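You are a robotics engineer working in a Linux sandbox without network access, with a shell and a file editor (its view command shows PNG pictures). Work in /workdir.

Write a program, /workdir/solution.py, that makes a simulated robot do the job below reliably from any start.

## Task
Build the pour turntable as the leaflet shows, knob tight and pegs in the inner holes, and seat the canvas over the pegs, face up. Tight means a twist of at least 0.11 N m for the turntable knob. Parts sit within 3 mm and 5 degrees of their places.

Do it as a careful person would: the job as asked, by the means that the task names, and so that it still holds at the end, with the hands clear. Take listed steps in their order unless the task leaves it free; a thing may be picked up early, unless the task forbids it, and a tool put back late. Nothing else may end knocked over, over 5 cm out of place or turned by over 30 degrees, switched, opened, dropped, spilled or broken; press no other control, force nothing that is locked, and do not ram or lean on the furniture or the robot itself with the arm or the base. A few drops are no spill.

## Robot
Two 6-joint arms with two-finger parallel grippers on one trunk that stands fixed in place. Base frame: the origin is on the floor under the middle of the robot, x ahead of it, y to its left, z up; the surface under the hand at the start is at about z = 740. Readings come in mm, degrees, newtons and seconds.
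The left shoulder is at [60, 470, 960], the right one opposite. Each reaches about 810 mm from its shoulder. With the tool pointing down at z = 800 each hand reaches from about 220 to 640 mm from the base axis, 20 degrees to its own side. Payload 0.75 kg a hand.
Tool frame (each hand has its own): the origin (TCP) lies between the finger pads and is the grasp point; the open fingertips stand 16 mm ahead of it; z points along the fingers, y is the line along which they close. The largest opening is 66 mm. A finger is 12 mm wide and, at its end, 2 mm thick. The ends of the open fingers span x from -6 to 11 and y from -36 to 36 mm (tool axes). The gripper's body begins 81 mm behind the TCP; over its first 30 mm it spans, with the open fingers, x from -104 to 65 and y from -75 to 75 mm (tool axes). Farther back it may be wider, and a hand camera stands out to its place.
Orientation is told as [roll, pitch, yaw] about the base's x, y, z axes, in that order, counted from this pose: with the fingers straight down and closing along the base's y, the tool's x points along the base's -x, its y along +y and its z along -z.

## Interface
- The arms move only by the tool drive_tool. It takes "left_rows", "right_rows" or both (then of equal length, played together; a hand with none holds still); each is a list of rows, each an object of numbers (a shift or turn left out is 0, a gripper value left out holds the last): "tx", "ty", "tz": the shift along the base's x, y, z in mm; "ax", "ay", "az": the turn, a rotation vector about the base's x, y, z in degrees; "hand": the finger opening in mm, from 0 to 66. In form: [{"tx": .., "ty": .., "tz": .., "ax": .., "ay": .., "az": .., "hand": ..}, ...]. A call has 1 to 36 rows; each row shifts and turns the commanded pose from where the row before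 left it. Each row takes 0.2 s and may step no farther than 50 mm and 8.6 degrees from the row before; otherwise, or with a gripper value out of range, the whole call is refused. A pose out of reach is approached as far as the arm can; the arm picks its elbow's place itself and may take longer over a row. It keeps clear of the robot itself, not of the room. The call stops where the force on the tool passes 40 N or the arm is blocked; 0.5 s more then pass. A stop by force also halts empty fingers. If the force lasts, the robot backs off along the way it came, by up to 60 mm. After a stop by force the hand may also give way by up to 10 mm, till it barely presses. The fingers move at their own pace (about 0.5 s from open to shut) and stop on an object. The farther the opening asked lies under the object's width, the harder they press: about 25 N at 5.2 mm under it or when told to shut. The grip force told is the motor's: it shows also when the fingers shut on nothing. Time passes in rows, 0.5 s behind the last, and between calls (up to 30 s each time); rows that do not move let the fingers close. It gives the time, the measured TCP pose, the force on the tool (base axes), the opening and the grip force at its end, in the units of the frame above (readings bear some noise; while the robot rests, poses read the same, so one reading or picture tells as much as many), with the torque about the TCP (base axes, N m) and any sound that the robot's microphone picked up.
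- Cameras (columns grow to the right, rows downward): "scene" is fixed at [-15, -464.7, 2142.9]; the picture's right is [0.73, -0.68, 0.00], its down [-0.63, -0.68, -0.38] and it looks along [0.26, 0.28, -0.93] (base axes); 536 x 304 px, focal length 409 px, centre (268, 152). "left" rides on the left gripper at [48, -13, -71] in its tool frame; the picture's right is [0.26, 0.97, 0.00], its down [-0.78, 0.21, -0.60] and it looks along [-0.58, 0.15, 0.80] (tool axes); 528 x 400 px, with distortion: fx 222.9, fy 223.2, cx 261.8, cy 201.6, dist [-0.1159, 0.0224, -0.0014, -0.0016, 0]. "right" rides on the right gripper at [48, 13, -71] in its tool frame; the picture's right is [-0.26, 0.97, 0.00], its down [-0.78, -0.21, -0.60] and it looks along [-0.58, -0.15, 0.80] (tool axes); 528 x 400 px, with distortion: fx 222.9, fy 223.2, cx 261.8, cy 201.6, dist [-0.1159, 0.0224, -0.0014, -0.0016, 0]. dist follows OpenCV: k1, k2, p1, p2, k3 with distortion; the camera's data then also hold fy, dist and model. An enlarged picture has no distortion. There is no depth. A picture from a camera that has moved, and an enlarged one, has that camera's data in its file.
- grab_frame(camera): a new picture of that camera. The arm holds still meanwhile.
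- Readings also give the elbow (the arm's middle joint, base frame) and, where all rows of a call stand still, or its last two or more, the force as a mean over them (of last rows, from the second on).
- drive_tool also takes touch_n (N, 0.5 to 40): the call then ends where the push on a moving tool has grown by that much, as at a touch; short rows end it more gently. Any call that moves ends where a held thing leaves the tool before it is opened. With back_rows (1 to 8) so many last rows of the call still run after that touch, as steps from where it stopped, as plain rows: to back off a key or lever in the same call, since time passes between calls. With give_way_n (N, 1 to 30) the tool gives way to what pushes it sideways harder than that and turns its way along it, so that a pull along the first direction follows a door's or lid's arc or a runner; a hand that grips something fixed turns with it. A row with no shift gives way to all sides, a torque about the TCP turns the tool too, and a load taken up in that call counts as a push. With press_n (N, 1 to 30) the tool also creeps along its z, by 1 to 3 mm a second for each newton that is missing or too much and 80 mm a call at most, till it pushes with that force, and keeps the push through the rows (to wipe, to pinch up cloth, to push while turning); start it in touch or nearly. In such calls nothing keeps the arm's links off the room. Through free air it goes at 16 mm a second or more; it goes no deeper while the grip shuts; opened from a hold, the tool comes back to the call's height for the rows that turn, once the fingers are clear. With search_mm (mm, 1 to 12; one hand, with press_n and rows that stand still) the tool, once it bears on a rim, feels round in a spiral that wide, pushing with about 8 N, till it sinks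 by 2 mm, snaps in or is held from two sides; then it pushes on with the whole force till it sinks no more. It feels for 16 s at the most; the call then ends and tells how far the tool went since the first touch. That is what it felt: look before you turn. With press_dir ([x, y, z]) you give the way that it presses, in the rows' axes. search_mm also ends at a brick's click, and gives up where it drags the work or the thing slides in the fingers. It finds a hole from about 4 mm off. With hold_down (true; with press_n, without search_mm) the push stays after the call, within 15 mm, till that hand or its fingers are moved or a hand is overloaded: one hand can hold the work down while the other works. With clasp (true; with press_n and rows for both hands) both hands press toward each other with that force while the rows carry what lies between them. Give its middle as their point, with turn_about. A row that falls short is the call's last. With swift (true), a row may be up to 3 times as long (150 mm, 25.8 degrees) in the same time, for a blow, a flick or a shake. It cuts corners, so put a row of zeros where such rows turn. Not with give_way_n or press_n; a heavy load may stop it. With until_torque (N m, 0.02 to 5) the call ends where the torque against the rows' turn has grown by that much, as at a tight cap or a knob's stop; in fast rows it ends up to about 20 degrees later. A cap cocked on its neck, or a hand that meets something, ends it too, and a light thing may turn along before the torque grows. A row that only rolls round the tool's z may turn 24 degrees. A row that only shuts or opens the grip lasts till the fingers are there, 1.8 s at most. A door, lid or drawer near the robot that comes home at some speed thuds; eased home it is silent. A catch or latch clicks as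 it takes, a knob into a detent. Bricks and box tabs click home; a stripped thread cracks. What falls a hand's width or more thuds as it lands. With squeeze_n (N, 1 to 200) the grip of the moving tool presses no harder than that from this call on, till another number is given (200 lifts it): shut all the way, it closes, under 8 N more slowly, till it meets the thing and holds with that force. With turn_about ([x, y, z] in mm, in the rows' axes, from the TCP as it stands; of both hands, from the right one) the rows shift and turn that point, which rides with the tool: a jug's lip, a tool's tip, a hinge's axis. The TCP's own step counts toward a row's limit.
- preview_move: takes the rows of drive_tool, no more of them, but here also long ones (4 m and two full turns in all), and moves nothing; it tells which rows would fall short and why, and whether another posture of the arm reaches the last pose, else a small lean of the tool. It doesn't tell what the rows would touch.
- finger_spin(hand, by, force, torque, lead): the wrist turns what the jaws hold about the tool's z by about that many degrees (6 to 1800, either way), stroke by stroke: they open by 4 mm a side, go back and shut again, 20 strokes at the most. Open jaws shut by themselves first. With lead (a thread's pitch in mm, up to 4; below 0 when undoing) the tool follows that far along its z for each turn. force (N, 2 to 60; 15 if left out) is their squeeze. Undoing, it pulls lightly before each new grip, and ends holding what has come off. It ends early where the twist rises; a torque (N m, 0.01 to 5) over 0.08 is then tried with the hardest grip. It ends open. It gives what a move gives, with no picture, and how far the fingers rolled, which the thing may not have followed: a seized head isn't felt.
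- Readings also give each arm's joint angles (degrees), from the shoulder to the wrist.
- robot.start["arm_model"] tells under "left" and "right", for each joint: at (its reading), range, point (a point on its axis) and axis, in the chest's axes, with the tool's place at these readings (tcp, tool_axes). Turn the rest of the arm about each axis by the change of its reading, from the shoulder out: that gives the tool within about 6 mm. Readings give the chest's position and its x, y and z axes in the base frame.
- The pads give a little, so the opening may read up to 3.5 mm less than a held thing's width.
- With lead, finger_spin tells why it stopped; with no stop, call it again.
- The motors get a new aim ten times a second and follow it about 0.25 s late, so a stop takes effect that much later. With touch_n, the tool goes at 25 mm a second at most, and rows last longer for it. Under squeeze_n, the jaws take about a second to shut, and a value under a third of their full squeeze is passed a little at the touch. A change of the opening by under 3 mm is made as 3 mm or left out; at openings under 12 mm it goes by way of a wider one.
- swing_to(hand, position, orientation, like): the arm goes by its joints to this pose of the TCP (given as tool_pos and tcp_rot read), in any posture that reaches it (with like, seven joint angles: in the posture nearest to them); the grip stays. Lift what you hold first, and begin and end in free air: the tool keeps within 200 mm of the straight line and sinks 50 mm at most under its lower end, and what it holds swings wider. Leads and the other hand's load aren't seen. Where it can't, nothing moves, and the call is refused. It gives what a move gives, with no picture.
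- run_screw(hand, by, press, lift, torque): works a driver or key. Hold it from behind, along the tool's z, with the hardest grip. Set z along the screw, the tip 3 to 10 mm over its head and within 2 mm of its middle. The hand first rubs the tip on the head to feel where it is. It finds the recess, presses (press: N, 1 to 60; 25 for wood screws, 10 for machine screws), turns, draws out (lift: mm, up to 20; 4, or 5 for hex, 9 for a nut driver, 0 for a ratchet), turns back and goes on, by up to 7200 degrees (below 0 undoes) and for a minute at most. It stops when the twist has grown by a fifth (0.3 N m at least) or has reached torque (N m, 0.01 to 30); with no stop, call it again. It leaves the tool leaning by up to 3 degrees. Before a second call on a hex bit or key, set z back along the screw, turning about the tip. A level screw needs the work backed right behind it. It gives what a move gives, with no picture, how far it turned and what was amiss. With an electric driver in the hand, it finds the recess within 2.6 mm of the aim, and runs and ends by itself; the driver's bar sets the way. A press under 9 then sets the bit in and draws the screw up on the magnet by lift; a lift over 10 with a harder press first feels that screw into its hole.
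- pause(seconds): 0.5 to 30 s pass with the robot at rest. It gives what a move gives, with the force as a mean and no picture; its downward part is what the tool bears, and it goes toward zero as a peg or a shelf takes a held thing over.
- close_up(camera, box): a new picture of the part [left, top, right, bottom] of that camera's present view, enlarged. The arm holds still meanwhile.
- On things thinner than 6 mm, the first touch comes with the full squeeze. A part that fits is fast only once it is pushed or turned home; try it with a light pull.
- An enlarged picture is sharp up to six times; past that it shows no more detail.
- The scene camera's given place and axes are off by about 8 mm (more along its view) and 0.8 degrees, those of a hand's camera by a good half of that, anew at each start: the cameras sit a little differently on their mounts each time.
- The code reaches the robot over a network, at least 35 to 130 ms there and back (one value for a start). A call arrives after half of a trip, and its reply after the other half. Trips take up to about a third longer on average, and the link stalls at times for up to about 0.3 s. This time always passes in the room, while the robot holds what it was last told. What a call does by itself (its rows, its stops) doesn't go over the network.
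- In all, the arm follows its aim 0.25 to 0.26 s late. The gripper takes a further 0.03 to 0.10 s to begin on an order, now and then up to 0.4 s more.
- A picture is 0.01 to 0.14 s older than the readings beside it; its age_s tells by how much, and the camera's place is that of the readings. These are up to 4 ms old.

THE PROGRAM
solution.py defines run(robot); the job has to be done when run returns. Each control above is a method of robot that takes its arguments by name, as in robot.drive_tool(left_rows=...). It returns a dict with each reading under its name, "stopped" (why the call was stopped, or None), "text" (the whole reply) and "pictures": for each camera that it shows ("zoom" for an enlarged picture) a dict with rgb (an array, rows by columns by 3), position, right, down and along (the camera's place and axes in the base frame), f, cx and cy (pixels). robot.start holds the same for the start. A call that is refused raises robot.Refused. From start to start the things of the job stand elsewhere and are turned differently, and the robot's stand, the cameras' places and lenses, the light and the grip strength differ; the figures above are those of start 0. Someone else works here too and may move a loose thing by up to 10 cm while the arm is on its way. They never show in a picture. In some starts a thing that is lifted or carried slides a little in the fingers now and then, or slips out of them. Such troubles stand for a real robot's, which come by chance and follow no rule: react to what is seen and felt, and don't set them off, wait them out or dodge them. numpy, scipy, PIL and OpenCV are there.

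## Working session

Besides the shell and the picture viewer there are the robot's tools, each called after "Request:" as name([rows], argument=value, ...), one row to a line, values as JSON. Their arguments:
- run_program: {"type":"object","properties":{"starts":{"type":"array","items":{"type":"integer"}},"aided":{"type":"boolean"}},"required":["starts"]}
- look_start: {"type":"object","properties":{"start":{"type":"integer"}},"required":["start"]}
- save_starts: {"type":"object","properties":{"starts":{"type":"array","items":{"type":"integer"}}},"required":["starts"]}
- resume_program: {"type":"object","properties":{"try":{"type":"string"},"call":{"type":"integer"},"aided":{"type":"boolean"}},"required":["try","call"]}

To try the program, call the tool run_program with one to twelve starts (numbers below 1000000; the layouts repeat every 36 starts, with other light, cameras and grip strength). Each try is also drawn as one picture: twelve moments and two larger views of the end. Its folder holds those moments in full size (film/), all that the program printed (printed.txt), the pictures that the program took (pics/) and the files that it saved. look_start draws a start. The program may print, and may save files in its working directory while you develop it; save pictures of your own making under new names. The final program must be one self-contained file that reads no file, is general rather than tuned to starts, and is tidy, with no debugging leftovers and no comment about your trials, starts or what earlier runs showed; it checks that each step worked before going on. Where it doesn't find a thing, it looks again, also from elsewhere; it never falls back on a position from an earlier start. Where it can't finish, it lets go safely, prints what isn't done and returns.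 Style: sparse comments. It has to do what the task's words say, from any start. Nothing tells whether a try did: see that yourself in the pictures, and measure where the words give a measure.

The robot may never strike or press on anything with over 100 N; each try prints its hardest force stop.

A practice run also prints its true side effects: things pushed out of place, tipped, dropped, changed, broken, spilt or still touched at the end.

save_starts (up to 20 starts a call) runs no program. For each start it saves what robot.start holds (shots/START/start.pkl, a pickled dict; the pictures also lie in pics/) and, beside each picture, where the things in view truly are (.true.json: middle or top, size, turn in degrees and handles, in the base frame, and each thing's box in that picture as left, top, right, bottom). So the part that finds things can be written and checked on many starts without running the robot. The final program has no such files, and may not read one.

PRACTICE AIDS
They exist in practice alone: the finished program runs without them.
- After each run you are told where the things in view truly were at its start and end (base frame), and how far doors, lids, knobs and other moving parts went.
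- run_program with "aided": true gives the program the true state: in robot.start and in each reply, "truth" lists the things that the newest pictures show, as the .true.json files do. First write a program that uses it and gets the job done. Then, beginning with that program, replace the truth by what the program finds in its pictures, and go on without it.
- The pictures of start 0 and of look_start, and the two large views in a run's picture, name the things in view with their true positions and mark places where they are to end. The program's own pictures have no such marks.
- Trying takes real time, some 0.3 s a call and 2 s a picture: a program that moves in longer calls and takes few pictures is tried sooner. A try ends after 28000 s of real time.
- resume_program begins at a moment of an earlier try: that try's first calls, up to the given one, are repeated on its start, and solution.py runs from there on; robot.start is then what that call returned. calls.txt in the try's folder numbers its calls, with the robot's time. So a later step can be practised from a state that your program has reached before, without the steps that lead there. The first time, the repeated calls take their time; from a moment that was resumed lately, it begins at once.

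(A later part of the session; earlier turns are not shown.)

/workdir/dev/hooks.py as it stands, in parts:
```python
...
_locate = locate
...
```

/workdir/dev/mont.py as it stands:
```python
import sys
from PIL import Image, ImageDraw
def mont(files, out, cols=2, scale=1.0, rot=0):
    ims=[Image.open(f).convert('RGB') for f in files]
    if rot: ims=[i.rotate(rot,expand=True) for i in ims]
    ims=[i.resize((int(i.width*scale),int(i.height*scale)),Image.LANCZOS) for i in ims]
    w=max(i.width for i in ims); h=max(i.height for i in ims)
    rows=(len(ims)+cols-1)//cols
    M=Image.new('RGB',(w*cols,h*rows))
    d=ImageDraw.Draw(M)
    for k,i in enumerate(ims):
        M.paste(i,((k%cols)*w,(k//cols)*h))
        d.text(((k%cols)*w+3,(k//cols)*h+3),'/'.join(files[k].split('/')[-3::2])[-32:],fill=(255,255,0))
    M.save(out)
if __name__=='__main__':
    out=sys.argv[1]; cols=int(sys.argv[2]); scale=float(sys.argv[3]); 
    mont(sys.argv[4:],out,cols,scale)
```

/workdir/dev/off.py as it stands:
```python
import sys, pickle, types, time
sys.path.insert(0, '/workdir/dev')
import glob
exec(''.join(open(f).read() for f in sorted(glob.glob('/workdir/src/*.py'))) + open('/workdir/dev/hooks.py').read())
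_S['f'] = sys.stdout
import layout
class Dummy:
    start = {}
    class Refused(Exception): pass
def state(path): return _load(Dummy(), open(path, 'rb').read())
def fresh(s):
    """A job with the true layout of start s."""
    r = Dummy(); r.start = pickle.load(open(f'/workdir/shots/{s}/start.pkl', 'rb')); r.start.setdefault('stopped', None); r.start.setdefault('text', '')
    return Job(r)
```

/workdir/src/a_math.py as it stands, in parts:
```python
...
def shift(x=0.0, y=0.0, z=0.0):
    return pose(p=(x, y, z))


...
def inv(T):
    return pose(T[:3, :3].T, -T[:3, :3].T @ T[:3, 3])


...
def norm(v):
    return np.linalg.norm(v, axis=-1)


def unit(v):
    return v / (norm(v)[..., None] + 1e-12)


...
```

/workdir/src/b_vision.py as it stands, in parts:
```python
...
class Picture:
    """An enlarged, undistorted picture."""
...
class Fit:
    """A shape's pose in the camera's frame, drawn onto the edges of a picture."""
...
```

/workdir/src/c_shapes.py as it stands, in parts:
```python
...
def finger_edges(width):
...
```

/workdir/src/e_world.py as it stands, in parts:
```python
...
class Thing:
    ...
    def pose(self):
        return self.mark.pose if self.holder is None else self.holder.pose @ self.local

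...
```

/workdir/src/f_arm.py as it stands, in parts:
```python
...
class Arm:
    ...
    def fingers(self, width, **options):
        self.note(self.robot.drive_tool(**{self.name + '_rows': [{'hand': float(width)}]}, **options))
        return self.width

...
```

Request:
run_program(starts=[44,37,42,45,52,53,87,38,50,56,58,72], aided=true)

```text
start 44: the program ran to its end; ended at 1185 s after 842 calls; force stops 1, the hardest at 40 N; side effects: none; picture: runs/045_start44/film.png
truly, at the start (base frame, mm): turntable base middle [507.0, -11.0, 790.0], turned -78.0 degrees; thrust bearing middle [412.0, -164.0, 746.0], turned -25.0 degrees; turntable hub middle [323.0, -325.0, 756.0], turned -87.0 degrees; blue turntable arm middle [220.0, -387.0, 746.0], turned -96.0 degrees; silver turntable arm middle [479.0, -507.0, 746.0], turned 159.0 degrees; brass collar middle [329.0, -69.0, 746.0], turned -90.0 degrees; canvas peg middle [256.0, 412.0, 762.0], turned -47.0 degrees; canvas peg middle [235.0, 285.0, 767.0], turned -90.0 degrees; canvas peg middle [235.0, 235.0, 767.0], turned -90.0 degrees; canvas peg middle [362.0, 118.0, 762.0], turned -161.0 degrees; class canvas middle [415.0, 260.0, 793.0], turned -90.0 degrees; turntable knob middle [271.0, -176.0, 747.0], turned -130.0 degrees
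truly, at the end (base frame, mm): turntable base middle [373.0, -45.0, 790.0], turned -123.0 degrees; thrust bearing middle [373.0, -45.0, 775.0], turned -87.0 degrees; turntable hub middle [373.0, -45.0, 797.0], turned 162.0 degrees; blue turntable arm middle [373.0, -45.0, 813.0], turned -20.0 degrees; silver turntable arm middle [374.0, -45.0, 813.0], turned 70.0 degrees; brass collar middle [373.0, -45.0, 825.0], turned 92.0 degrees; canvas peg middle [460.0, -76.0, 830.0], turned 115.0 degrees; canvas peg middle [406.0, 41.0, 830.0], turned -60.0 degrees; canvas peg middle [341.0, -132.0, 830.0], turned 22.0 degrees; canvas peg middle [403.0, 83.0, 751.0], turned -121.0 degrees; class canvas middle [417.0, 265.0, 793.0], turned -90.0 degrees; turntable knob middle [373.0, -45.0, 839.0], turned 83.0 degrees
Trying again: the peg is no longer where it was.
Trying again: the left hand has no clear way.
Trying again: the left hand has no clear way.
Trying again: the left hand has no clear way.
Trying again: the left hand has no clear way.
Trying again: the left hand has no clear way.
Trying again: the left hand has no clear way.
Trying again: the left hand has no clear way.
Trying again: the left hand has no clear way.
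Trying again: the left hand has no clear way.
Trying again: the left hand has no clear way.
Stopped: the left hand has no clear way. Not done: setting the pegs, seating the canvas.

start 37: the program ran to its end; ended at 1243 s after 935 calls; force stops 0; side effects: none; picture: runs/045_start37/film.png
truly, at the start (base frame, mm): turntable base middle [393.0, 32.0, 790.0], turned 105.0 degrees; thrust bearing middle [575.0, -123.0, 746.0], turned -6.0 degrees; turntable hub middle [388.0, -199.0, 756.0], turned 90.0 degrees; blue turntable arm middle [267.0, -273.0, 746.0], turned -92.0 degrees; silver turntable arm middle [305.0, -350.0, 746.0], turned -90.0 degrees; brass collar middle [531.0, -186.0, 746.0], turned 136.0 degrees; canvas peg middle [257.0, 413.0, 762.0], turned 86.0 degrees; canvas peg middle [269.0, 329.0, 762.0], turned 87.0 degrees; canvas peg middle [272.0, 269.0, 762.0], turned 144.0 degrees; canvas peg middle [257.0, -17.0, 762.0], turned -114.0 degrees; class canvas middle [415.0, 260.0, 793.0], turned -90.0 degrees; turntable knob middle [560.0, -276.0, 747.0], turned -72.0 degrees
truly, at the end (base frame, mm): turntable base middle [385.0, -26.0, 790.0], turned 108.0 degrees; thrust bearing middle [385.0, -26.0, 775.0], turned 6.0 degrees; turntable hub middle [384.0, -26.0, 797.0], turned 140.0 degrees; blue turntable arm middle [384.0, -25.0, 813.0], turned -130.0 degrees; silver turntable arm middle [384.0, -26.0, 813.0], turned 141.0 degrees; canvas peg middle [313.0, 33.0, 830.0], turned 48.0 degrees; canvas peg middle [326.0, -97.0, 830.0], turned 135.0 degrees; canvas peg middle [443.0, 46.0, 830.0], turned 18.0 degrees; class canvas middle [385.0, -25.0, 852.0], turned -84.0 degrees
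The turntable is built and the canvas is seated.

start 42: the program ran to its end; ended at 320 s after 203 calls; force stops 0; side effects: none; picture: runs/045_start42/film.png
truly, at the start (base frame, mm): turntable base middle [484.0, -90.0, 790.0], turned -80.0 degrees; thrust bearing middle [635.0, -426.0, 746.0], turned -132.0 degrees; turntable hub middle [552.0, -255.0, 756.0], turned 2.0 degrees; blue turntable arm middle [358.0, -185.0, 746.0], turned -92.0 degrees; silver turntable arm middle [512.0, -465.0, 746.0], turned -111.0 degrees; brass collar middle [649.0, -305.0, 746.0], turned 158.0 degrees; canvas peg middle [360.0, 370.0, 762.0], turned -99.0 degrees; canvas peg middle [373.0, 242.0, 762.0], turned 58.0 degrees; canvas peg middle [335.0, 185.0, 767.0], turned -90.0 degrees; canvas peg middle [345.0, 49.0, 762.0], turned -71.0 degrees; class canvas middle [515.0, 210.0, 793.0], turned -90.0 degrees; turntable knob middle [638.0, -137.0, 747.0], turned 104.0 degrees
truly, at the end (base frame, mm): turntable base middle [465.0, -94.0, 790.0], turned -82.0 degrees; thrust bearing middle [635.0, -426.0, 746.0], turned -132.0 degrees; turntable hub middle [552.0, -255.0, 756.0], turned 2.0 degrees; blue turntable arm middle [358.0, -185.0, 746.0], turned -92.0 degrees; silver turntable arm middle [512.0, -465.0, 746.0], turned -111.0 degrees; brass collar middle [649.0, -305.0, 746.0], turned 158.0 degrees; canvas peg middle [360.0, 370.0, 762.0], turned -99.0 degrees; canvas peg middle [373.0, 242.0, 762.0], turned 58.0 degrees; canvas peg middle [335.0, 185.0, 767.0], turned -90.0 degrees; canvas peg middle [345.0, 49.0, 762.0], turned -71.0 degrees; class canvas middle [515.0, 210.0, 793.0], turned -90.0 degrees; turntable knob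 middle [432.0, -280.0, 747.0], turned 39.0 degrees
Trying again: the hand did not get down to the bearing.
Trying again: the hand did not get down to the bearing.
Trying again: the hand did not get down to the bearing.
Trying again: the hand did not get down to the bearing.
Trying again: the hand did not get down to the bearing.
Stopped: the hand did not get down to the bearing. Not done: fitting the bearing, fitting the hub, fitting the blue arm, fitting the silver arm, fitting the collar, tightening the knob, setting the pegs, seating the canvas.

start 45: the program ran to its end; ended at 976 s after 761 calls; force stops 0; side effects: none; picture: runs/045_start45/film.png
truly, at the start (base frame, mm): turntable base middle [567.0, -87.0, 790.0], turned 49.0 degrees; thrust bearing middle [399.0, -178.0, 746.0], turned 157.0 degrees; turntable hub middle [635.0, -325.0, 756.0], turned -57.0 degrees; blue turntable arm middle [327.0, -435.0, 746.0], turned -101.0 degrees; silver turntable arm middle [399.0, -439.0, 746.0], turned -89.0 degrees; brass collar middle [454.0, -408.0, 746.0], turned 163.0 degrees; canvas peg middle [416.0, 373.0, 762.0], turned 153.0 degrees; canvas peg middle [287.0, 237.0, 762.0], turned 43.0 degrees; canvas peg middle [352.0, 80.0, 762.0], turned -171.0 degrees; canvas peg middle [434.0, -264.0, 762.0], turned -6.0 degrees; class canvas middle [515.0, 210.0, 793.0], turned -90.0 degrees; turntable knob middle [640.0, -481.0, 747.0], turned -16.0 degrees
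truly, at the end (base frame, mm): turntable base middle [446.0, -65.0, 790.0], turned 24.0 degrees; thrust bearing middle [446.0, -64.0, 775.0], turned 155.0 degrees; turntable hub middle [445.0, -64.0, 797.0], turned -29.0 degrees; blue turntable arm middle [446.0, -64.0, 813.0], turned 151.0 degrees; silver turntable arm middle [446.0, -64.0, 813.0], turned -119.0 degrees; canvas peg middle [365.0, -19.0, 830.0], turned -180.0 degrees; canvas peg middle [491.0, 16.0, 830.0], turned -34.0 degrees; canvas peg middle [400.0, -145.0, 830.0], turned -170.0 degrees; canvas peg middle [526.0, -109.0, 830.0], turned 143.0 degrees; class canvas middle [443.0, -63.0, 852.0], turned -74.0 degrees
The turntable is built and the canvas is seated.

start 52: the program ran to its end; ended at 1166 s after 879 calls; force stops 0; side effects: none; picture: runs/045_start52/film.png
truly, at the start (base frame, mm): turntable base middle [577.0, 7.0, 790.0], turned -96.0 degrees; thrust bearing middle [407.0, -404.0, 746.0], turned 7.0 degrees; turntable hub middle [554.0, -202.0, 756.0], turned -103.0 degrees; blue turntable arm middle [470.0, -323.0, 746.0], turned 174.0 degrees; silver turntable arm middle [527.0, -494.0, 746.0], turned -172.0 degrees; brass collar middle [313.0, -159.0, 746.0], turned 134.0 degrees; canvas peg middle [282.0, 400.0, 751.0], turned -90.0 degrees; canvas peg middle [389.0, 356.0, 762.0], turned 174.0 degrees; canvas peg middle [375.0, 306.0, 762.0], turned 59.0 degrees; canvas peg middle [468.0, 145.0, 762.0], turned 165.0 degrees; class canvas middle [515.0, 310.0, 793.0], turned -90.0 degrees; turntable knob middle [414.0, -108.0, 747.0], turned -138.0 degrees
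truly, at the end (base frame, mm): turntable base middle [421.0, -66.0, 790.0], turned -87.0 degrees; turntable hub middle [421.0, -66.0, 797.0], turned 25.0 degrees; blue turntable arm middle [421.0, -66.0, 813.0], turned -64.0 degrees; silver turntable arm middle [421.0, -66.0, 813.0], turned -153.0 degrees; brass collar middle [421.0, -66.0, 825.0], turned -116.0 degrees; canvas peg middle [339.0, -108.0, 830.0], turned 17.0 degrees; canvas peg middle [380.0, 17.0, 830.0], turned -146.0 degrees; canvas peg middle [461.0, -149.0, 830.0], turned 31.0 degrees; canvas peg middle [502.0, -23.0, 830.0], turned 115.0 degrees; class canvas middle [422.0, -67.0, 852.0], turned -108.0 degrees; turntable knob middle [421.0, -66.0, 839.0], turned -42.0 degrees
The turntable is built and the canvas is seated.

start 53: the program ran to its end; ended at 1065 s after 796 calls; force stops 0; side effects: none; picture: runs/045_start53/film.png
truly, at the start (base frame, mm): turntable base middle [443.0, -101.0, 790.0], turned -35.0 degrees; thrust bearing middle [482.0, -425.0, 746.0], turned -157.0 degrees; turntable hub middle [598.0, -463.0, 756.0], turned 20.0 degrees; blue turntable arm middle [285.0, -297.0, 746.0], turned -87.0 degrees; silver turntable arm middle [361.0, -424.0, 746.0], turned 85.0 degrees; brass collar middle [518.0, -349.0, 746.0], turned -176.0 degrees; canvas peg middle [266.0, 457.0, 762.0], turned 124.0 degrees; canvas peg middle [285.0, 335.0, 767.0], turned -90.0 degrees; canvas peg middle [332.0, 262.0, 762.0], turned 55.0 degrees; canvas peg middle [295.0, 74.0, 762.0], turned -85.0 degrees; class canvas middle [465.0, 310.0, 793.0], turned -90.0 degrees; turntable knob middle [497.0, -288.0, 747.0], turned -62.0 degrees
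truly, at the end (base frame, mm): turntable base middle [443.0, -101.0, 790.0], turned -35.0 degrees; turntable hub middle [443.0, -101.0, 797.0], turned -23.0 degrees; blue turntable arm middle [444.0, -101.0, 813.0], turned 157.0 degrees; silver turntable arm middle [444.0, -101.0, 813.0], turned -113.0 degrees; canvas peg middle [481.0, -16.0, 830.0], turned -173.0 degrees; canvas peg middle [529.0, -136.0, 830.0], turned -108.0 degrees; canvas peg middle [359.0, -64.0, 830.0], turned 30.0 degrees; canvas peg middle [407.0, -186.0, 830.0], turned -76.0 degrees; class canvas middle [443.0, -101.0, 852.0], turned -68.0 degrees
Trying again: the silver arm slipped out of the fingers.
The turntable is built and the canvas is seated.

start 87: the program ran to its end; ended at 1538 s after 1024 calls; force stops 0; side effects: none; picture: runs/045_start87/film.png
truly, at the start (base frame, mm): turntable base middle [539.0, -18.0, 790.0], turned -150.0 degrees; thrust bearing middle [494.0, -536.0, 746.0], turned 65.0 degrees; turntable hub middle [632.0, -232.0, 756.0], turned -92.0 degrees; blue turntable arm middle [422.0, -407.0, 746.0], turned 98.0 degrees; silver turntable arm middle [669.0, -462.0, 746.0], turned -128.0 degrees; brass collar middle [521.0, -387.0, 746.0], turned -140.0 degrees; canvas peg middle [497.0, 380.0, 762.0], turned -38.0 degrees; canvas peg middle [434.0, 242.0, 762.0], turned 9.0 degrees; canvas peg middle [444.0, 179.0, 751.0], turned -92.0 degrees; canvas peg middle [396.0, -99.0, 762.0], turned 72.0 degrees; class canvas middle [565.0, 210.0, 793.0], turned -90.0 degrees; turntable knob middle [501.0, -467.0, 747.0], turned -162.0 degrees
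truly, at the end (base frame, mm): turntable base middle [441.0, -79.0, 790.0], turned -169.0 degrees; turntable hub middle [441.0, -78.0, 797.0], turned 127.0 degrees; blue turntable arm middle [441.0, -78.0, 813.0], turned -141.0 degrees; silver turntable arm middle [441.0, -78.0, 813.0], turned 128.0 degrees; canvas peg middle [513.0, -20.0, 831.0], turned 124.0 degrees; canvas peg middle [385.0, -6.0, 830.0], turned -4.0 degrees; canvas peg middle [370.0, -137.0, 830.0], turned -158.0 degrees; class canvas middle [442.0, -78.0, 852.0], turned -96.0 degrees
Trying again: the hand did not get down to the peg.
The turntable is built and the canvas is seated.

start 38: the program ran to its end; ended at 1378 s after 984 calls; force stops 0; side effects: none; picture: runs/045_start38/film.png
truly, at the start (base frame, mm): turntable base middle [507.0, -143.0, 790.0], turned -102.0 degrees; thrust bearing middle [449.0, -314.0, 746.0], turned -84.0 degrees; turntable hub middle [528.0, -426.0, 756.0], turned -2.0 degrees; blue turntable arm middle [301.0, -388.0, 746.0], turned -91.0 degrees; silver turntable arm middle [400.0, -441.0, 746.0], turned -91.0 degrees; brass collar middle [701.0, -498.0, 746.0], turned 51.0 degrees; canvas peg middle [378.0, 335.0, 762.0], turned 100.0 degrees; canvas peg middle [375.0, 215.0, 751.0], turned -91.0 degrees; canvas peg middle [382.0, 42.0, 762.0], turned -18.0 degrees; canvas peg middle [379.0, -243.0, 762.0], turned 36.0 degrees; class canvas middle [515.0, 160.0, 793.0], turned -90.0 degrees; turntable knob middle [704.0, -268.0, 747.0], turned -171.0 degrees
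truly, at the end (base frame, mm): turntable base middle [420.0, -120.0, 790.0], turned -108.0 degrees; thrust bearing middle [420.0, -120.0, 775.0], turned -3.0 degrees; turntable hub middle [420.0, -119.0, 797.0], turned 124.0 degrees; blue turntable arm middle [420.0, -119.0, 813.0], turned -55.0 degrees; silver turntable arm middle [421.0, -119.0, 813.0], turned 36.0 degrees; canvas peg middle [346.0, -173.0, 830.0], turned 78.0 degrees; canvas peg middle [367.0, -44.0, 830.0], turned -59.0 degrees; canvas peg middle [473.0, -195.0, 830.0], turned 105.0 degrees; canvas peg middle [496.0, -65.0, 830.0], turned 62.0 degrees; class canvas middle [421.0, -120.0, 852.0], turned -99.0 degrees
Trying again: the bearing slipped out of the fingers.
Trying again: the collar slipped out of the fingers.
The turntable is built and the canvas is seated.

start 50: the program ran to its end; ended at 999 s after 479 calls; force stops 0; side effects: none; picture: runs/045_start50/film.png
truly, at the start (base frame, mm): turntable base middle [341.0, 47.0, 790.0], turned 172.0 degrees; thrust bearing middle [536.0, -293.0, 746.0], turned 38.0 degrees; turntable hub middle [476.0, -165.0, 756.0], turned 76.0 degrees; blue turntable arm middle [267.0, -353.0, 746.0], turned 76.0 degrees; silver turntable arm middle [590.0, -151.0, 746.0], turned 92.0 degrees; brass collar middle [214.0, -85.0, 746.0], turned -6.0 degrees; canvas peg middle [284.0, 495.0, 762.0], turned 91.0 degrees; canvas peg middle [280.0, 404.0, 762.0], turned 178.0 degrees; canvas peg middle [285.0, 329.0, 762.0], turned 25.0 degrees; canvas peg middle [265.0, 171.0, 762.0], turned 71.0 degrees; class canvas middle [415.0, 360.0, 793.0], turned -90.0 degrees; turntable knob middle [546.0, 51.0, 747.0],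 turned -82.0 degrees; turntable leaflet middle [746.0, 74.0, 873.0], turned -93.0 degrees
truly, at the end (base frame, mm): turntable base middle [346.0, -15.0, 790.0], turned 171.0 degrees; thrust bearing middle [346.0, -15.0, 775.0], turned 74.0 degrees; turntable hub middle [346.0, -15.0, 797.0], turned -142.0 degrees; blue turntable arm middle [346.0, -15.0, 813.0], turned -51.0 degrees; silver turntable arm middle [434.0, -8.0, 797.0], turned 14.0 degrees; brass collar middle [214.0, -85.0, 746.0], turned -6.0 degrees; canvas peg middle [284.0, 495.0, 762.0], turned 91.0 degrees; canvas peg middle [280.0, 404.0, 762.0], turned 178.0 degrees; canvas peg middle [285.0, 329.0, 762.0], turned 25.0 degrees; canvas peg middle [265.0, 171.0, 762.0], turned 71.0 degrees; class canvas middle [415.0, 360.0, 793.0], turned -90.0 degrees; turntable knob middle [246.0, -177.0, 747.0], turned -111.0 degrees
Trying again: the silver arm slipped out of the fingers.
Trying again: the silver arm is not on the turntable.
Trying again: the silver arm is nowhere to be seen.
Trying again: the silver arm is nowhere to be seen.
Trying again: the silver arm is nowhere to be seen.
Stopped: the silver arm is nowhere to be seen. Not done: fitting the silver arm, fitting the collar, tightening the knob, setting the pegs, seating the canvas.

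start 56: the program ran to its end; ended at 1281 s after 926 calls; force stops 0; side effects: none; picture: runs/045_start56/film.png
truly, at the start (base frame, mm): turntable base middle [454.0, -48.0, 790.0], turned -98.0 degrees; thrust bearing middle [427.0, -384.0, 746.0], turned 42.0 degrees; turntable hub middle [422.0, -280.0, 756.0], turned -90.0 degrees; blue turntable arm middle [239.0, -355.0, 746.0], turned -97.0 degrees; silver turntable arm middle [326.0, -348.0, 746.0], turned -97.0 degrees; brass collar middle [290.0, -124.0, 746.0], turned 94.0 degrees; canvas peg middle [334.0, 433.0, 762.0], turned 63.0 degrees; canvas peg middle [250.0, 409.0, 762.0], turned -29.0 degrees; canvas peg middle [271.0, 238.0, 762.0], turned 94.0 degrees; canvas peg middle [307.0, -42.0, 762.0], turned -49.0 degrees; class canvas middle [415.0, 260.0, 793.0], turned -90.0 degrees; turntable knob middle [466.0, -178.0, 747.0], turned 115.0 degrees; turntable leaflet middle [666.0, -113.0, 873.0], turned -91.0 degrees
truly, at the end (base frame, mm): turntable base middle [423.0, -78.0, 790.0], turned -105.0 degrees; thrust bearing middle [422.0, -78.0, 775.0], turned 65.0 degrees; turntable hub middle [423.0, -78.0, 797.0], turned -57.0 degrees; blue turntable arm middle [423.0, -79.0, 813.0], turned -145.0 degrees; silver turntable arm middle [423.0, -79.0, 813.0], turned 125.0 degrees; brass collar middle [423.0, -78.0, 825.0], turned 160.0 degrees; canvas peg middle [370.0, -3.0, 830.0], turned -50.0 degrees; canvas peg middle [499.0, -26.0, 830.0], turned -10.0 degrees; canvas peg middle [347.0, -131.0, 830.0], turned 126.0 degrees; canvas peg middle [477.0, -154.0, 830.0], turned -4.0 degrees; class canvas middle [423.0, -78.0, 852.0], turned -100.0 degrees
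The turntable is built and the canvas is seated.

start 58: the program ran to its end; ended at 1126 s after 838 calls; force stops 0; side effects: none; picture: runs/045_start58/film.png
truly, at the start (base frame, mm): turntable base middle [390.0, -27.0, 790.0], turned 7.0 degrees; thrust bearing middle [703.0, -388.0, 746.0], turned 10.0 degrees; turntable hub middle [501.0, -278.0, 756.0], turned -82.0 degrees; blue turntable arm middle [260.0, -434.0, 746.0], turned -95.0 degrees; silver turntable arm middle [343.0, -344.0, 746.0], turned -91.0 degrees; brass collar middle [444.0, -451.0, 746.0], turned -11.0 degrees; canvas peg middle [279.0, 351.0, 762.0], turned -92.0 degrees; canvas peg middle [331.0, 277.0, 762.0], turned 147.0 degrees; canvas peg middle [359.0, 198.0, 751.0], turned -94.0 degrees; canvas peg middle [248.0, -125.0, 762.0], turned -37.0 degrees; class canvas middle [465.0, 210.0, 793.0], turned -90.0 degrees; turntable knob middle [457.0, -560.0, 747.0], turned -11.0 degrees
truly, at the end (base frame, mm): turntable base middle [382.0, -69.0, 790.0], turned 10.0 degrees; turntable hub middle [382.0, -69.0, 797.0], turned -49.0 degrees; blue turntable arm middle [382.0, -68.0, 813.0], turned 131.0 degrees; silver turntable arm middle [382.0, -68.0, 813.0], turned -139.0 degrees; canvas peg middle [322.0, 1.0, 830.0], turned -143.0 degrees; canvas peg middle [452.0, -8.0, 831.0], turned 114.0 degrees; canvas peg middle [312.0, -128.0, 831.0], turned 171.0 degrees; canvas peg middle [443.0, -138.0, 830.0], turned 113.0 degrees; class canvas middle [382.0, -68.0, 853.0], turned -94.0 degrees
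The turntable is built and the canvas is seated.

start 72: the program ran to its end; ended at 1051 s after 774 calls; force stops 0; side effects: none; picture: runs/045_start72/film.png
truly, at the start (base frame, mm): turntable base middle [501.0, -198.0, 790.0], turned 95.0 degrees; thrust bearing middle [273.0, -528.0, 746.0], turned 94.0 degrees; turntable hub middle [489.0, -374.0, 756.0], turned 75.0 degrees; blue turntable arm middle [374.0, -481.0, 746.0], turned -96.0 degrees; silver turntable arm middle [279.0, -153.0, 746.0], turned 94.0 degrees; brass collar middle [480.0, -493.0, 746.0], turned 42.0 degrees; canvas peg middle [390.0, 360.0, 762.0], turned -59.0 degrees; canvas peg middle [285.0, 185.0, 767.0], turned -90.0 degrees; canvas peg middle [285.0, 135.0, 767.0], turned -90.0 degrees; canvas peg middle [415.0, 15.0, 762.0], turned 83.0 degrees; class canvas middle [465.0, 160.0, 793.0], turned -90.0 degrees; turntable knob middle [490.0, -566.0, 747.0], turned 80.0 degrees; turntable leaflet middle [719.0, -207.0, 873.0], turned -90.0 degrees
truly, at the end (base frame, mm): turntable base middle [415.0, -128.0, 790.0], turned 86.0 degrees; turntable hub middle [415.0, -128.0, 797.0], turned 139.0 degrees; blue turntable arm middle [415.0, -127.0, 813.0], turned -131.0 degrees; silver turntable arm middle [415.0, -127.0, 813.0], turned 139.0 degrees; canvas peg middle [345.0, -66.0, 830.0], turned -42.0 degrees; canvas peg middle [484.0, -188.0, 830.0], turned -34.0 degrees; canvas peg middle [476.0, -57.0, 830.0], turned -104.0 degrees; canvas peg middle [354.0, -196.0, 830.0], turned 30.0 degrees; class canvas middle [413.0, -128.0, 852.0], turned -87.0 degrees
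The turntable is built and the canvas is seated.
```

```bash
cd /workdir; f=runs/045_start44/log.txt; n=$(grep -n "no longer" $f | head -1 | cut -d: -f1); sed -n "$((n-22)),$((n+32))p" $f | cut -c1-190
```

```text
 725   creep -> 1.4 n 5 entry: lat 1.5 ang 0.6 F0 2.8 after: maxlat 3.8 maxFxy 2.7 maxF 5.7 end F 5.7 5.4 6.3
 738   creep -> 26.5 n 13 entry: lat 4.1 ang 1.2 F0 7.9 after: maxlat 9.7 maxFxy 12.6 maxF 14.2 end F 13.9 13.8 16.0
 743   see l peg share 0.90 n 57 d 117 off 1.1 err [ 0.  -2.9  0.8] tilt 1.8/2 moved [-2.4 -1.4 -0.   0.6 -1.   0.1]
 746   see l peg share 0.89 n 94 d 154 off 6.6 err [ 0.5 -2.4  0.9] tilt 1.0/1
 747   see l silver arm share 0.76 n 64 d 177 off 1.6 err [ 0.2 -2.9  0.1] yaw 0.4 tilt 0.5/0
 747   PROUD 1.4 [-0.7 -0.7  1. ] 1.0
 747  set_peg 
 747   inspect peg
 750    see l peg share 0.91 n 110 d 183 off 3.4 err [-0.2 -0.8  0.8] tilt 0.2/0
 750    learn peg [361.9 116.9 740.1] err [-0.1 -1.1  0.1] tilt 0.1/0
 750   plan peg none
 750   plan peg left cost 13.5 lean 34 open 41 q [-43.  59.  55. -14.  97. 150.] -> [ 429. -122.  809.] q [-60.  60.  39.  11.  49. -22.]
 750   plan peg right cost 5.1 lean 34 open 41 q [ 70.  60.  52. -30.  43.  54.] -> [ 337. -134.  809.] q [ 42.  15. 122.  56.  22. -88.]
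 750   plan peg right cost 5.4 lean 34 open 41 q [ 70.  60.  52. -30.  43.  54.] -> [459. -84. 809.] q [  33.   50.   58.   34.   77. -108.]
 750   plan peg left cost 3.7 lean 18 open 41 q [ -54.   46.   76.   12.   73. -153.] -> [ 299. -104.  809.] q [-67.  51.  52.  -1.  59.   1.]
 750   plan peg none
 750   plan peg left cost 1.8 lean 9 open 41 q [-47.  35.  97.  -8.  42.  45.] -> [281. -60. 809.] q [-70.  51.  52.  10.  75. -75.]
 750   turn_table -90.0
 764    creep -> -0.7 n 11 entry: lat 0.4 0.3 0.2 ang 0.2 F0 2.5 after: maxlat 0.2 maxFxy 1.8 maxF 0.0 end F 2.9 2.5 1.9
 772    see r blue arm share 0.83 n 166 d 230 off 1.2 err [-0.7 -2.   0. ] yaw -0.6 tilt 0.4/0
 772   plan peg left cost 1.8 lean 9 open 41 q [-47.  35.  97.  -8.  42.  45.] -> [281. -61. 809.] q [-70.  51.  50.  10.  76. -76.]
 775   see l peg share 0.09 n 109 d 173 off 11.3 FAILED
 775   TROUBLE the peg is no longer where it was
 775  set_peg 
 775   inspect peg
 777    swing left
 778    see l peg share 0.27 n 135 d 179 off 34.3 FAILED
 781    see l peg share 0.15 n 100 d 172 off 24.1 FAILED
 787    read_map base[373, -48] canv[416, 258] rack[236, 258] leaf[646, 0] peg[425, 73]
 789    swing right
 790    see r peg share 0.95 n 107 d 233 off 0.1 err [-0.  -1.7 -0.1] tilt 90.5/90
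 790    learn peg [447.2  64.8 751.6] err [ 0.3 -1.8 -0.4] tilt 90.1/90
 790   plan peg none
 790   plan peg none
 790   plan peg left cost 8.7 lean 43 open 41 q [ -57.   40.  103.   91.   26. -107.] -> [287. -14. 809.] q [-51.  32. 103. -74.  38. -72.]
 790   plan peg left cost 12.4 lean 43 open 41 q [ -57.   40.  103.   91.   26. -107.] -> [ 339. -134.  809.] q [ -57.   49.   69.  -54.   33. -108.]
 790   plan peg left cost 8.4 lean 27 open 41 q [-53.  41.  92.  33.  28. -51.] -> [315.  25. 809.] q [ -56.   29.  126. -162.   40.  -12.]
 790   plan peg none
 790   plan peg none
 790   plan peg left cost 12.5 lean 43 open 41 q [ -57.   40.  103.   91.   26. -107.] -> [ 448. -103.  809.] q [-66.  58.  49.  50.  47. 101.]
 790   plan peg left cost 8.1 lean 43 open 41 q [ -57.   40.  103.   91.   26. -107.] -> [428.  27. 809.] q [-34.  57.  53. -47.  81. -77.]
 790   plan peg none
 790   turn_table -29.999999999999996
 803    creep -> 0.4 n 11 entry: lat 0.7 0.3 0.4 ang 0.3 F0 2.2 after: maxlat 0.4 maxFxy 1.3 maxF 0.0 end F 1.9 1.7 2.0
 810    see r blue arm share 0.93 n 188 d 235 off 0.6 err [ 0.6 -2.7  0.3] yaw -0.4 tilt 0.5/0
 810   plan peg left cost 9.6 lean 43 open 41 q [ -57.   40.  103.   91.   26. -107.] -> [286. -16. 809.] q [-52.  31. 103. -75.  37. -72.]
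 810   plan peg none
 810   plan peg left cost 10.5 lean 12 open 41 q [-49.  44.  83.   7.  42. 154.] -> [314.  24. 809.] q [ -48.   37.  123. -142.   62.  163.]
 810   plan peg none
 810   plan peg none
 810   plan peg left cost 13.4 lean 43 open 41 q [ -57.   40.  103.   91.   26. -107.] -> [ 341. -135.  809.] q [ -57.   48.   70.  -54.   32. -109.]
 810   plan peg left cost 9.0 lean 43 open 41 q [ -57.   40.  103.   91.   26. -107.] -> [405.  39. 809.] q [-35.  43.  81. -56.  60. -74.]
 810   plan peg none
 810   plan peg none
 810   plan peg left cost 10.5 lean 43 open 41 q [ -57.   40.  103.   91.   26. -107.] -> [460. -80. 809.] q [ -42.   63.   41.  -48.   59. -104.]
```

```bash
cd /workdir && f=runs/045_start42/log.txt; n=$(grep -n "did not get down" $f | head -1 | cut -d: -f1); sed -n "$((n-12)),$((n+22))p" $f | cut -c1-190
```

```text
  82   take width 32.3
  85   see r knob share 0.84 n 84 d 98 off 1.9 err [-2.3 -2.8  1.5] tilt 0.2/0 moved [-0.5  0.1  0.1  0.5 -1.1  1.5]
  87   see r knob share 0.94 n 86 d 98 off 0.1 err [-2.6 -4.2  1.1] tilt 0.4/1 moved [-0.2 -0.1  0.1 -0.  -0.1 -0. ]
  97   creep -> 4.9 n 10 entry: lat 0.9 0.5 0.8 ang 0.2 F0 2.7 after: maxlat 0.8 maxFxy 4.0 maxF 0.0 end F 1.5 5.0 7.1
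  99 attempt ('bearing',) t=182 real=249
  99  inspect bearing
 102   see r bearing share 0.91 n 132 d 164 off 6.0 err [-4.7 -1.8  0. ] tilt 0.2/0
 102   learn bearing [ 630.4 -427.4  740. ] err [-4.6 -1.4  0. ] tilt 0.0/0
 102  plan bearing right cost 0.5 lean 9 open 52 q [ 4. 54. 64. -0. 52.  3.] -> [462. -95. 769.] q [43. 46. 72. -0. 51.  4.]
 104  see r bearing share 0.91 n 131 d 138 off 1.1 err [-3.9 -1.9  0.7] tilt 0.2/0
 104  learn bearing [ 631.4 -428.   740. ] err [-3.6 -2.   0. ] tilt 0.0/0
 114  creep -> 3.9 n 8 entry: lat 0.9 1.2 0.2 ang 0.4 F0 3.3 after: maxlat 0.2 maxFxy 7.7 maxF 0.0 end F 3.4 5.8 7.7
 115  TROUBLE the hand did not get down to the bearing
 115  inspect bearing
 118   swing right
 119   see r bearing share 0.90 n 132 d 160 off 0.8 err [-4.2 -1.4  0.3] tilt 0.4/0
 119   learn bearing [ 631.  -427.7  740.1] err [-4.  -1.7  0.1] tilt 0.1/0
 119  plan bearing right cost 0.5 lean 9 open 52 q [  3.  54.  62.   6.  54. -31.] -> [462. -95. 769.] q [ 42.  47.  72.   3.  51. -15.]
 121  see r bearing share 0.92 n 131 d 138 off 1.1 err [-3.2 -1.3  0.6] tilt 0.3/0
 121  learn bearing [ 632.1 -427.3  740. ] err [-2.9 -1.3  0. ] tilt 0.1/0
 131  creep -> 4.0 n 8 entry: lat 0.6 0.7 1.2 ang 0.5 F0 3.5 after: maxlat 1.2 maxFxy 9.9 maxF 0.0 end F 3.7 4.6 7.7
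 132  TROUBLE the hand did not get down to the bearing
 132  inspect bearing
 135   swing right
 136   see r bearing share 0.91 n 131 d 162 off 1.1 err [-4.  -1.4  0.3] tilt 0.4/0
 136   learn bearing [ 631.5 -427.3  740. ] err [-3.5 -1.3  0. ] tilt 0.1/0
 136  plan bearing right cost 0.5 lean 9 open 52 q [ 6. 55. 61. -6. 56. 37.] -> [462. -95. 769.] q [ 42.  46.  72.   3.  51. -16.]
 138  see r bearing share 0.91 n 131 d 138 off 1.6 err [-4.8 -2.1  0.3] tilt 0.2/0
 138  learn bearing [ 630.3 -428.2  740. ] err [-4.7 -2.2  0. ] tilt 0.0/0
 148  creep -> 3.3 n 8 entry: lat 0.2 3.5 3.1 ang 0.8 F0 2.8 after: maxlat 3.1 maxFxy 3.1 maxF 0.0 end F 2.8 1.2 8.9
 149  TROUBLE the hand did not get down to the bearing
 149  inspect bearing
 152   swing right
 153   see r bearing share 0.92 n 132 d 161 off 0.7 err [-4.8 -1.6  0.2] tilt 0.2/0
 153   learn bearing [ 630.  -427.9  740. ] err [-5.  -1.9  0. ] tilt 0.1/0
```

```bash
cd /workdir && grep -E "see_fingers|calibrate" runs/045_start42/log.txt | cut -c1-170; awk '$1>=60 && $1<=82' runs/045_start42/log.txt | cut -c1-150 | tail -8; f=runs/045_start44/log.txt; awk '$1>=810 && $1<=845' $f | grep -v "plan peg" | cut -c1-170 | head -24; grep STOPPED $f | grep -v torque | cut -c1-150; python3 dev/mont.py /tmp/m.jpg 2 0.7 $(ls runs/045_start42/ov/*fingers.jpg | head -2)
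```

```text
  10  calibrate right
  14   see_fingers share 0.83 n 80 d 86 off 4.0 cam [ 0.1 -0.1 -0.2 -3.  -1.2  0.4]
  18   see_fingers share 0.77 n 80 d 86 off 0.7 cam [-0.3  0.3 -0.  -3.2 -1.7  0.1]
  25  calibrate right dq [-1.1 -1.   0.9 -0.8  1.3  1.9] sag [0.0, -0.0, -0.14, 1.52, 0.96, 0.0]
  25  calibrate left
  30   see_fingers share 0.87 n 80 d 87 off 4.5 cam [ 0.1 -0.   0.3 -4.3  0.7 -0.4]
  34   see_fingers share 0.89 n 80 d 90 off 3.1 cam [ 0.1 -0.   0.2 -4.7  0.9 -1.1]
  40  calibrate left dq [ 0.  -0.4  0.6  0.1  1.2 -0.1] sag [0.0, 0.0, -0.12, 0.21, 0.52, -0.0]
  66   inspect knob
  68    see r knob share 0.93 n 138 d 163 off 5.5 err [-2.1 -2.6  3.6] tilt 0.8/0
  68    learn knob [ 636.4 -139.3  740.2] err [-1.7 -2.3  0.2] tilt 0.1/0
  68   plan knob right cost 1.8 lean 26 open 52 q [30. 63. 47.  1. 42. -2.] -> [ 428. -284.  740.] q [ 39.  32. 114. -45.  34. 108.]
  70   see r knob share 0.90 n 136 d 138 off 2.8 err [-2.6 -2.9  2.7] tilt 0.3/0
  70   learn knob [ 636.3 -139.5  740.2] err [-1.7 -2.5  0.2] tilt 0.0/0
  81   creep -> 1.7 n 9 entry: lat 0.9 1.8 2.6 ang 0.8 F0 6.4 after: maxlat 2.6 maxFxy 9.3 maxF 0.0 end F 6.1 10.0 10.3
  82   take width 32.3
 810    see r blue arm share 0.93 n 188 d 235 off 0.6 err [ 0.6 -2.7  0.3] yaw -0.4 tilt 0.5/0
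 813   see l peg share 0.94 n 108 d 168 off 0.1 err [-2.9 -0.2 -1.6] tilt 90.2/90
 813   learn peg [444.   66.6 751.3] err [-3.  -0.1 -0.7] tilt 90.1/90
 825   creep -> -0.2 n 10 entry: lat 0.6 0.7 0.6 ang 0.3 F0 5.4 after: maxlat 0.6 maxFxy 3.2 maxF 0.0 end F 6.6 5.4 5.6
 826   take width 21.4
 829   see l peg share 0.91 n 68 d 121 off 1.5 err [-2.3 -0.4 -1.3] tilt 91.0/91 moved [ 0.1 -0.2 -0.1 -0.1 -0.9 -1.2]
 829   TROUBLE the left hand has no clear way
 829  TROUBLE the left hand has no clear way
 838 creep -> 23.0 n 9 entry: lat 1.2 1.4 1.1 ang 0.3 F0 2.0 after: maxlat 1.1 maxFxy 5.6 maxF 0.0 end F 2.0 3.0 6.7
 842 swing left
 842 END t=1185 real=1708 in calls 1467
  91  STOPPED stopped in row 20 (right hand): the held thing left the tool; the commanded pose is now the measured one
 490  STOPPED stopped in row 1 (right hand): the force on the tool passed its limit at 40 N (the readings are from after the stop); the commanded pose
```

View /tmp/m.jpg

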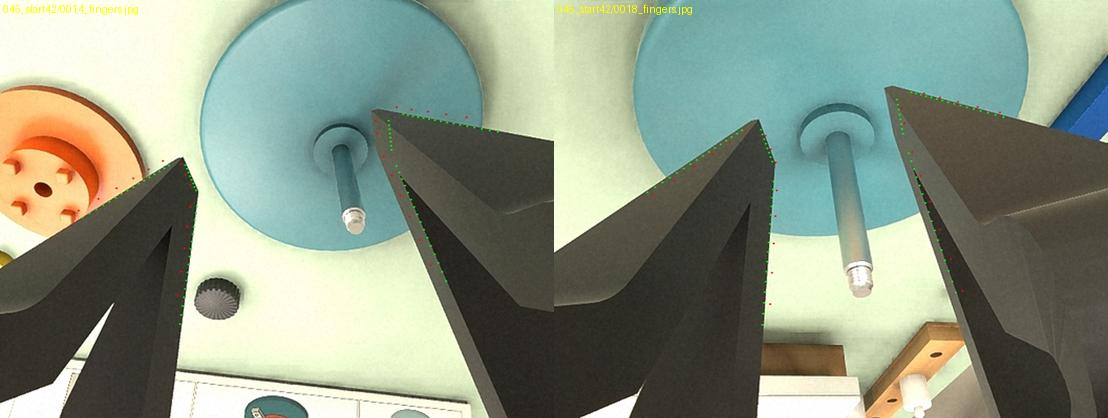

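```bash
cd /workdir && sed -n '/^def locate/,$p' src/b_vision.py; sed -n '/^class Picture/,/^def locate/p' src/b_vision.py | head -90; ls runs/0[34]*/ov/*fingers.pkl | wc -l
```

```text
def locate(picture, shape, expected, cov, hidden):
    """The best Fit within the spread cov of the expected pose, or None."""
    P, D = shape.seen_from(inv(expected)[:3, 3])
    uv = picture.project(apply(expected, P))
    keep = picture.holds(uv, -20) & ~hidden(apply(expected, P))
    if keep.sum() < 20:
        return None
    keep = np.flatnonzero(keep)[::1 + keep.sum() // 160]
    P, D, uv = P[keep], D[keep], uv[keep]
    draws = np.random.default_rng(0).normal(size=(150, 6)) @ np.linalg.cholesky(cov).T * 1.2
    draws[0] = 0
    poses = [expected @ step(x) for x in draws]
    moves = np.array([picture.project(apply(T, P)) - uv for T in poses])
    shifts = moves.mean(1)
    radius = 2.6 * shifts.std(0).max() + 5
    warp = np.sqrt((norm(moves - shifts[:, None]) ** 2).mean())
    cell = int(np.clip(max(radius / 28, warp / 4), 2, 5))
    trials = []
    for T, moved in list(zip(poses, shifts))[:int(np.clip(10 * (warp / cell) ** 2, 6, 150))]:
        at, normal = picture.outline(T, P, D)
        score, slid = slide_match(picture, at - moved, normal, cell, int(min(radius, 240) / cell) + 1)
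        depth = apply(T, P)[:, 2].mean()
        trials.append((score, shift(*((slid - moved) / picture.f * depth)) @ T))
    trials.sort(key=lambda trial: -trial[0])
    prior = np.linalg.inv(cov)
    best = max((Fit(picture, shape, T, expected, prior, hidden, 3 * cell) for _, T in trials[:5]),
               key=lambda fit: fit.share)
    return best if best.share > 0 else None
class Picture:
    """An enlarged, undistorted picture."""

    def __init__(self, data):
        self.rgb = np.asarray(data['rgb'])
        self.size = np.array(self.rgb.shape[1::-1])
        self.f = np.array([data['f'], data.get('fy', data['f'])])
        self.centre = np.array([data['cx'], data['cy']]) - 0.5
        self.told = axes_pose(data['right'], data['down'], data['along'], data['position'])
        self.smooth = cv2.GaussianBlur(np.sqrt(self.rgb.astype(np.float32) + 4), (0, 0), 0.9)
        self.edge_maps = {}

    def project(self, P):
        return P[..., :2] / np.maximum(P[..., 2:], 1.0) * self.f + self.centre

    def holds(self, uv, margin=4):
        return ((uv > margin) & (uv < self.size - 1 - margin)).all(-1)

    def outline(self, T, P, D):
        """Pixels and normals of edge points P that run along D."""
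        C = apply(T, P)
        uv = self.project(C)
        return uv, unit(self.project(C + 0.05 * D @ T[:3, :3].T) - uv)[:, ::-1] * (1, -1)

    def edges(self, uv, normal, reach):
        """Offset along each normal, and strength, of the likeliest edge."""
        t = np.arange(-reach - 2, reach + 2.01, 0.5)
        lines = uv[:, None] + t[:, None] * normal[:, None]
        along = normal[:, None, ::-1] * (1, -1)
        profile = np.mean([cv2.remap(self.smooth, (lines + k * along).astype(np.float32), None, cv2.INTER_CUBIC,
                                     borderMode=cv2.BORDER_REPLICATE) for k in (-2, 0, 2)], 0)
        g = norm(profile[:, 2:] - profile[:, :-2])
        peak = (g[:, 1:-1] >= g[:, :-2]) & (g[:, 1:-1] > g[:, 2:])
        score = peak * np.sqrt(g[:, 1:-1]) * np.exp(-0.5 * (t[2:-2] / (0.8 * reach)) ** 2)
        i, k = score.argmax(1) + 1, np.arange(len(uv))
        a, b, c = g[k, i - 1], g[k, i], g[k, i + 1]
        found = score.max(1) > 0
        return found * (t[i + 1] + 0.25 * (a - c) / np.minimum(a - 2 * b + c, -1e-6)), found * b

    def edge_map(self, cell):
        """Edge strength in twelve directions on a grid of that many pixels."""
        if cell not in self.edge_maps:
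            w, h = self.size // cell
            small = cv2.resize(self.smooth[:h * cell, :w * cell], (w, h), interpolation=cv2.INTER_AREA)
            small = cv2.GaussianBlur(small, (0, 0), 0.7)
            gx, gy = (cv2.Sobel(small, cv2.CV_32F, a, 1 - a) / 8 for a in (1, 0))
            xx, xy, yy = (gx * gx).sum(2), (gx * gy).sum(2), (gy * gy).sum(2)
            maps = []
            for u, v in zip(np.cos(np.arange(12) * np.pi / 12), np.sin(np.arange(12) * np.pi / 12)):
                across = np.maximum(xx * u * u + 2 * xy * u * v + yy * v * v, 0)
                g = np.maximum(np.sqrt(across) - 1.5 * np.sqrt(np.maximum(xx + yy - across, 0)), 0)
                maps.append(g / (g + 0.2))
            self.edge_maps[cell] = np.array(maps, np.float32)
        return self.edge_maps[cell]


class Fit:
    """A shape's pose in the camera's frame, drawn onto the edges of a picture."""

    def __init__(self, picture, shape, T, expected, prior, hidden, reach):
        self.share, self.count, self.info = 0.0, 0, np.zeros((6, 6))
        tolerance = np.hypot(0.9, 0.2 * picture.f[0] / norm(T[:3, 3]))
        for reach in np.geomspace(max(reach, 3 * tolerance), 2 * tolerance, 5):
            P, D = shape.seen_from(inv(T)[:3, 3])
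            uv, normal = picture.outline(T, P, D)
            keep = picture.holds(uv) & ~hidden(apply(T, P))
            if keep.sum() < 20:
                return
            P, uv, normal = P[keep], uv[keep], normal[keep]
            offset, strength = picture.edges(uv, normal, reach)
            target = uv + offset[:, None] * normal
            for k in range(4):
                C = apply(T, P)
                miss = ((picture.project(C) - target) * normal).sum(1)
                g = normal * picture.f / C[:, 2:]
                g = np.c_[g, -(g * C[:, :2]).sum(1) / C[:, 2]] @ T[:3, :3]
                J = np.c_[np.cross(P, g), g]
                scale = max(tolerance / 2, reach / 3 / (1 + k))
                weight = 0.3 * np.clip(strength / 0.2, 0, 1) / (scale ** 2 + miss ** 2)
                self.info = J.T @ (weight[:, None] * J)
                T = T @ step(-np.linalg.solve(self.info + prior, J.T @ (weight * miss) + prior @ gap(expected, T)))
        off = gap(expected, T)
        self.pose, self.count = T, len(P)
        self.share = np.mean(np.clip(strength / 0.12, 0, 1) ** 2 * np.exp(-0.5 * (miss / tolerance) ** 2))
        self.share -= 0.003 * off @ prior @ off


def slide_match(picture, uv, normal, cell, cells):
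    """Best score, and shift in pixels, of an outline that is slid over the edge map."""
    maps = picture.edge_map(cell)
192
```

```bash
cd /workdir && cat > /tmp/t7.py <<'E'
exec(open('/workdir/dev/off.py').read())
import multiprocessing as mp
def load(f):
    d = pickle.load(open(f, 'rb'))
    p = Picture(dict(rgb=d['rgb'], f=d['f'][0], fy=d['f'][1], cx=d['centre'][0] + .5, cy=d['centre'][1] + .5, right=(1, 0, 0), down=(0, 1, 0), along=(0, 0, 1), position=(0, 0, 0)))
    p.smooth = np.minimum(p.smooth, 9.0); return d, p
none = lambda P: np.zeros(len(P), bool)
def one(f):
    d, p = load(f)
    if d['pose'] is None: return f, None
    prior = np.linalg.inv(d['cov'])
    w = max((24, 44), key=lambda w: Fit(p, finger_edges(w), d['pose'], d['expected'], prior, none, 4).share)
    out = []
    for dz in (0, 6, -6, 12, -12):
        E = shift(*dz * unit(d['expected'][:3, 3])) @ d['expected']
        fit = _locate(p, finger_edges(w), E, d['cov'], none)
        out.append((fit.share, norm(fit.pose[:3, 3]) - norm(d['pose'][:3, 3])) if fit else (0, 0))
    return f, (w, d['share'], out)
if __name__ == '__main__':
    with mp.Pool() as pool: R = pool.map(one, sorted(glob.glob('/workdir/runs/0[34]*/ov/*fingers.pkl')))
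    print(np.percentile([r[1] * 100 for f, r in R if r], (0, 5, 25, 50, 75, 95)))
    for f, r in R:
        if not r: print(f, None); continue
        b = max(r[2])
        if abs(b[1]) > 1.5 or r[1] < 0.72: print(f[14:-12], r[0], f'{r[1]:.2f}', ' '.join(f'{s:.2f}/{d:.0f}' for s, d in r[2]))
E
python3 /tmp/t7.py
```

```text
[77.2 84.1 95.7 97.5 98.4 99.3]
032_start0/ov/0018 24 0.98 0.99/-2 0.98/-2 0.98/-2 0.98/-2 0.98/-2
032_start0/ov/0034 24 0.99 0.99/-2 0.99/-2 0.99/-2 0.98/-2 0.99/-2
032_start14/ov/0018 24 0.99 0.98/-2 0.98/-2 0.98/-2 0.97/-2 0.98/-2
032_start16/ov/0029 44 0.86 0.86/-0 0.99/6 0.99/6 0.99/6 0.86/-0
032_start2/ov/0016 24 0.99 0.98/-3 0.98/-3 0.98/-3 0.97/-3 0.98/-3
032_start2/ov/0032 24 0.86 0.85/-3 0.84/-3 0.86/-3 0.83/-3 0.86/-3
033_start15/ov/0031 24 0.99 0.99/-2 0.99/-2 0.99/-2 0.98/-2 0.98/-2
033_start19/ov/0018 24 0.99 0.98/-2 0.98/-2 0.98/-2 0.97/-2 0.97/-2
033_start19/ov/0030 44 0.85 0.85/0 0.95/5 0.85/-0 0.99/5 0.84/-0
033_start21/ov/0016 24 0.88 0.88/2 0.88/2 0.88/2 0.87/2 0.87/2
033_start21/ov/0027 44 0.87 0.87/0 0.98/5 0.98/5 0.97/5 0.87/0
033_start3/ov/0033 24 0.89 0.89/0 0.89/1 0.89/0 0.93/3 0.89/0
033_start40/ov/0018 24 0.97 0.97/-2 0.97/-2 0.97/-2 0.96/-2 0.96/-2
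035_start20/ov/0018 24 0.99 0.99/-2 0.99/-2 0.99/-2 0.98/-2 0.98/-2
035_start20/ov/0033 24 0.85 0.85/0 0.84/0 0.85/-0 0.87/6 0.85/-0
035_start8/ov/0016 24 0.97 0.97/-2 0.97/-2 0.97/-2 0.96/-2 0.96/-2
036_start76/ov/0016 24 0.92 0.91/2 0.91/2 0.87/-1 0.92/2 0.87/-1
037_start39/ov/0018 24 0.98 0.97/3 0.97/3 0.97/3 0.97/3 0.96/3
037_start41/ov/0018 24 0.98 0.97/-2 0.97/-2 0.97/-2 0.96/-2 0.96/-2
037_start43/ov/0016 24 0.84 0.84/-1 0.83/-1 0.84/-1 0.90/3 0.84/-1
037_start43/ov/0031 24 0.87 0.87/-1 0.99/3 0.87/-1 0.98/3 0.87/-1
037_start46/ov/0018 24 0.98 0.99/-2 0.99/-2 0.99/-2 0.98/-2 0.98/-2
037_start48/ov/0034 24 0.81 0.81/0 0.94/6 0.82/-0 0.94/6 0.82/-0
037_start49/ov/0016 24 0.98 0.98/-2 0.98/-2 0.89/-9 0.97/-2 0.97/-2
037_start54/ov/0033 24 0.89 0.90/1 0.99/4 0.90/0 0.98/4 0.89/0
037_start59/ov/0033 24 0.82 0.99/8 0.99/8 0.82/-0 0.98/8 0.82/-1
037_start76/ov/0016 24 0.95 0.95/2 0.94/2 0.94/1 0.94/2 0.87/-2
037_start8/ov/0016 24 0.96 0.97/-2 0.96/-2 0.96/-2 0.96/-2 0.96/-2
045_start42/ov/0030 44 0.87 0.87/0 0.87/0 0.87/-0 0.98/4 0.87/-0
045_start45/ov/0016 24 0.88 0.87/-2 0.98/4 0.87/-2 0.97/4 0.87/-2
045_start45/ov/0031 24 0.83 0.82/-2 0.85/5 0.83/-2 0.84/5 0.83/-2
045_start56/ov/0016 24 0.99 0.98/2 0.98/2 0.97/2 0.98/2 0.97/2
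045_start56/ov/0031 24 0.99 0.99/-2 0.99/-2 0.99/-2 0.98/-2 0.98/-2
045_start72/ov/0016 24 0.98 0.97/-2 0.97/-2 0.97/-2 0.96/-2 0.97/-2
045_start72/ov/0028 44 0.84 0.84/0 0.98/5 0.84/0 0.98/5 0.83/0
045_start72/ov/0032 24 0.87 0.86/-2 0.86/-2 0.86/-2 0.85/-2 0.85/-2
```

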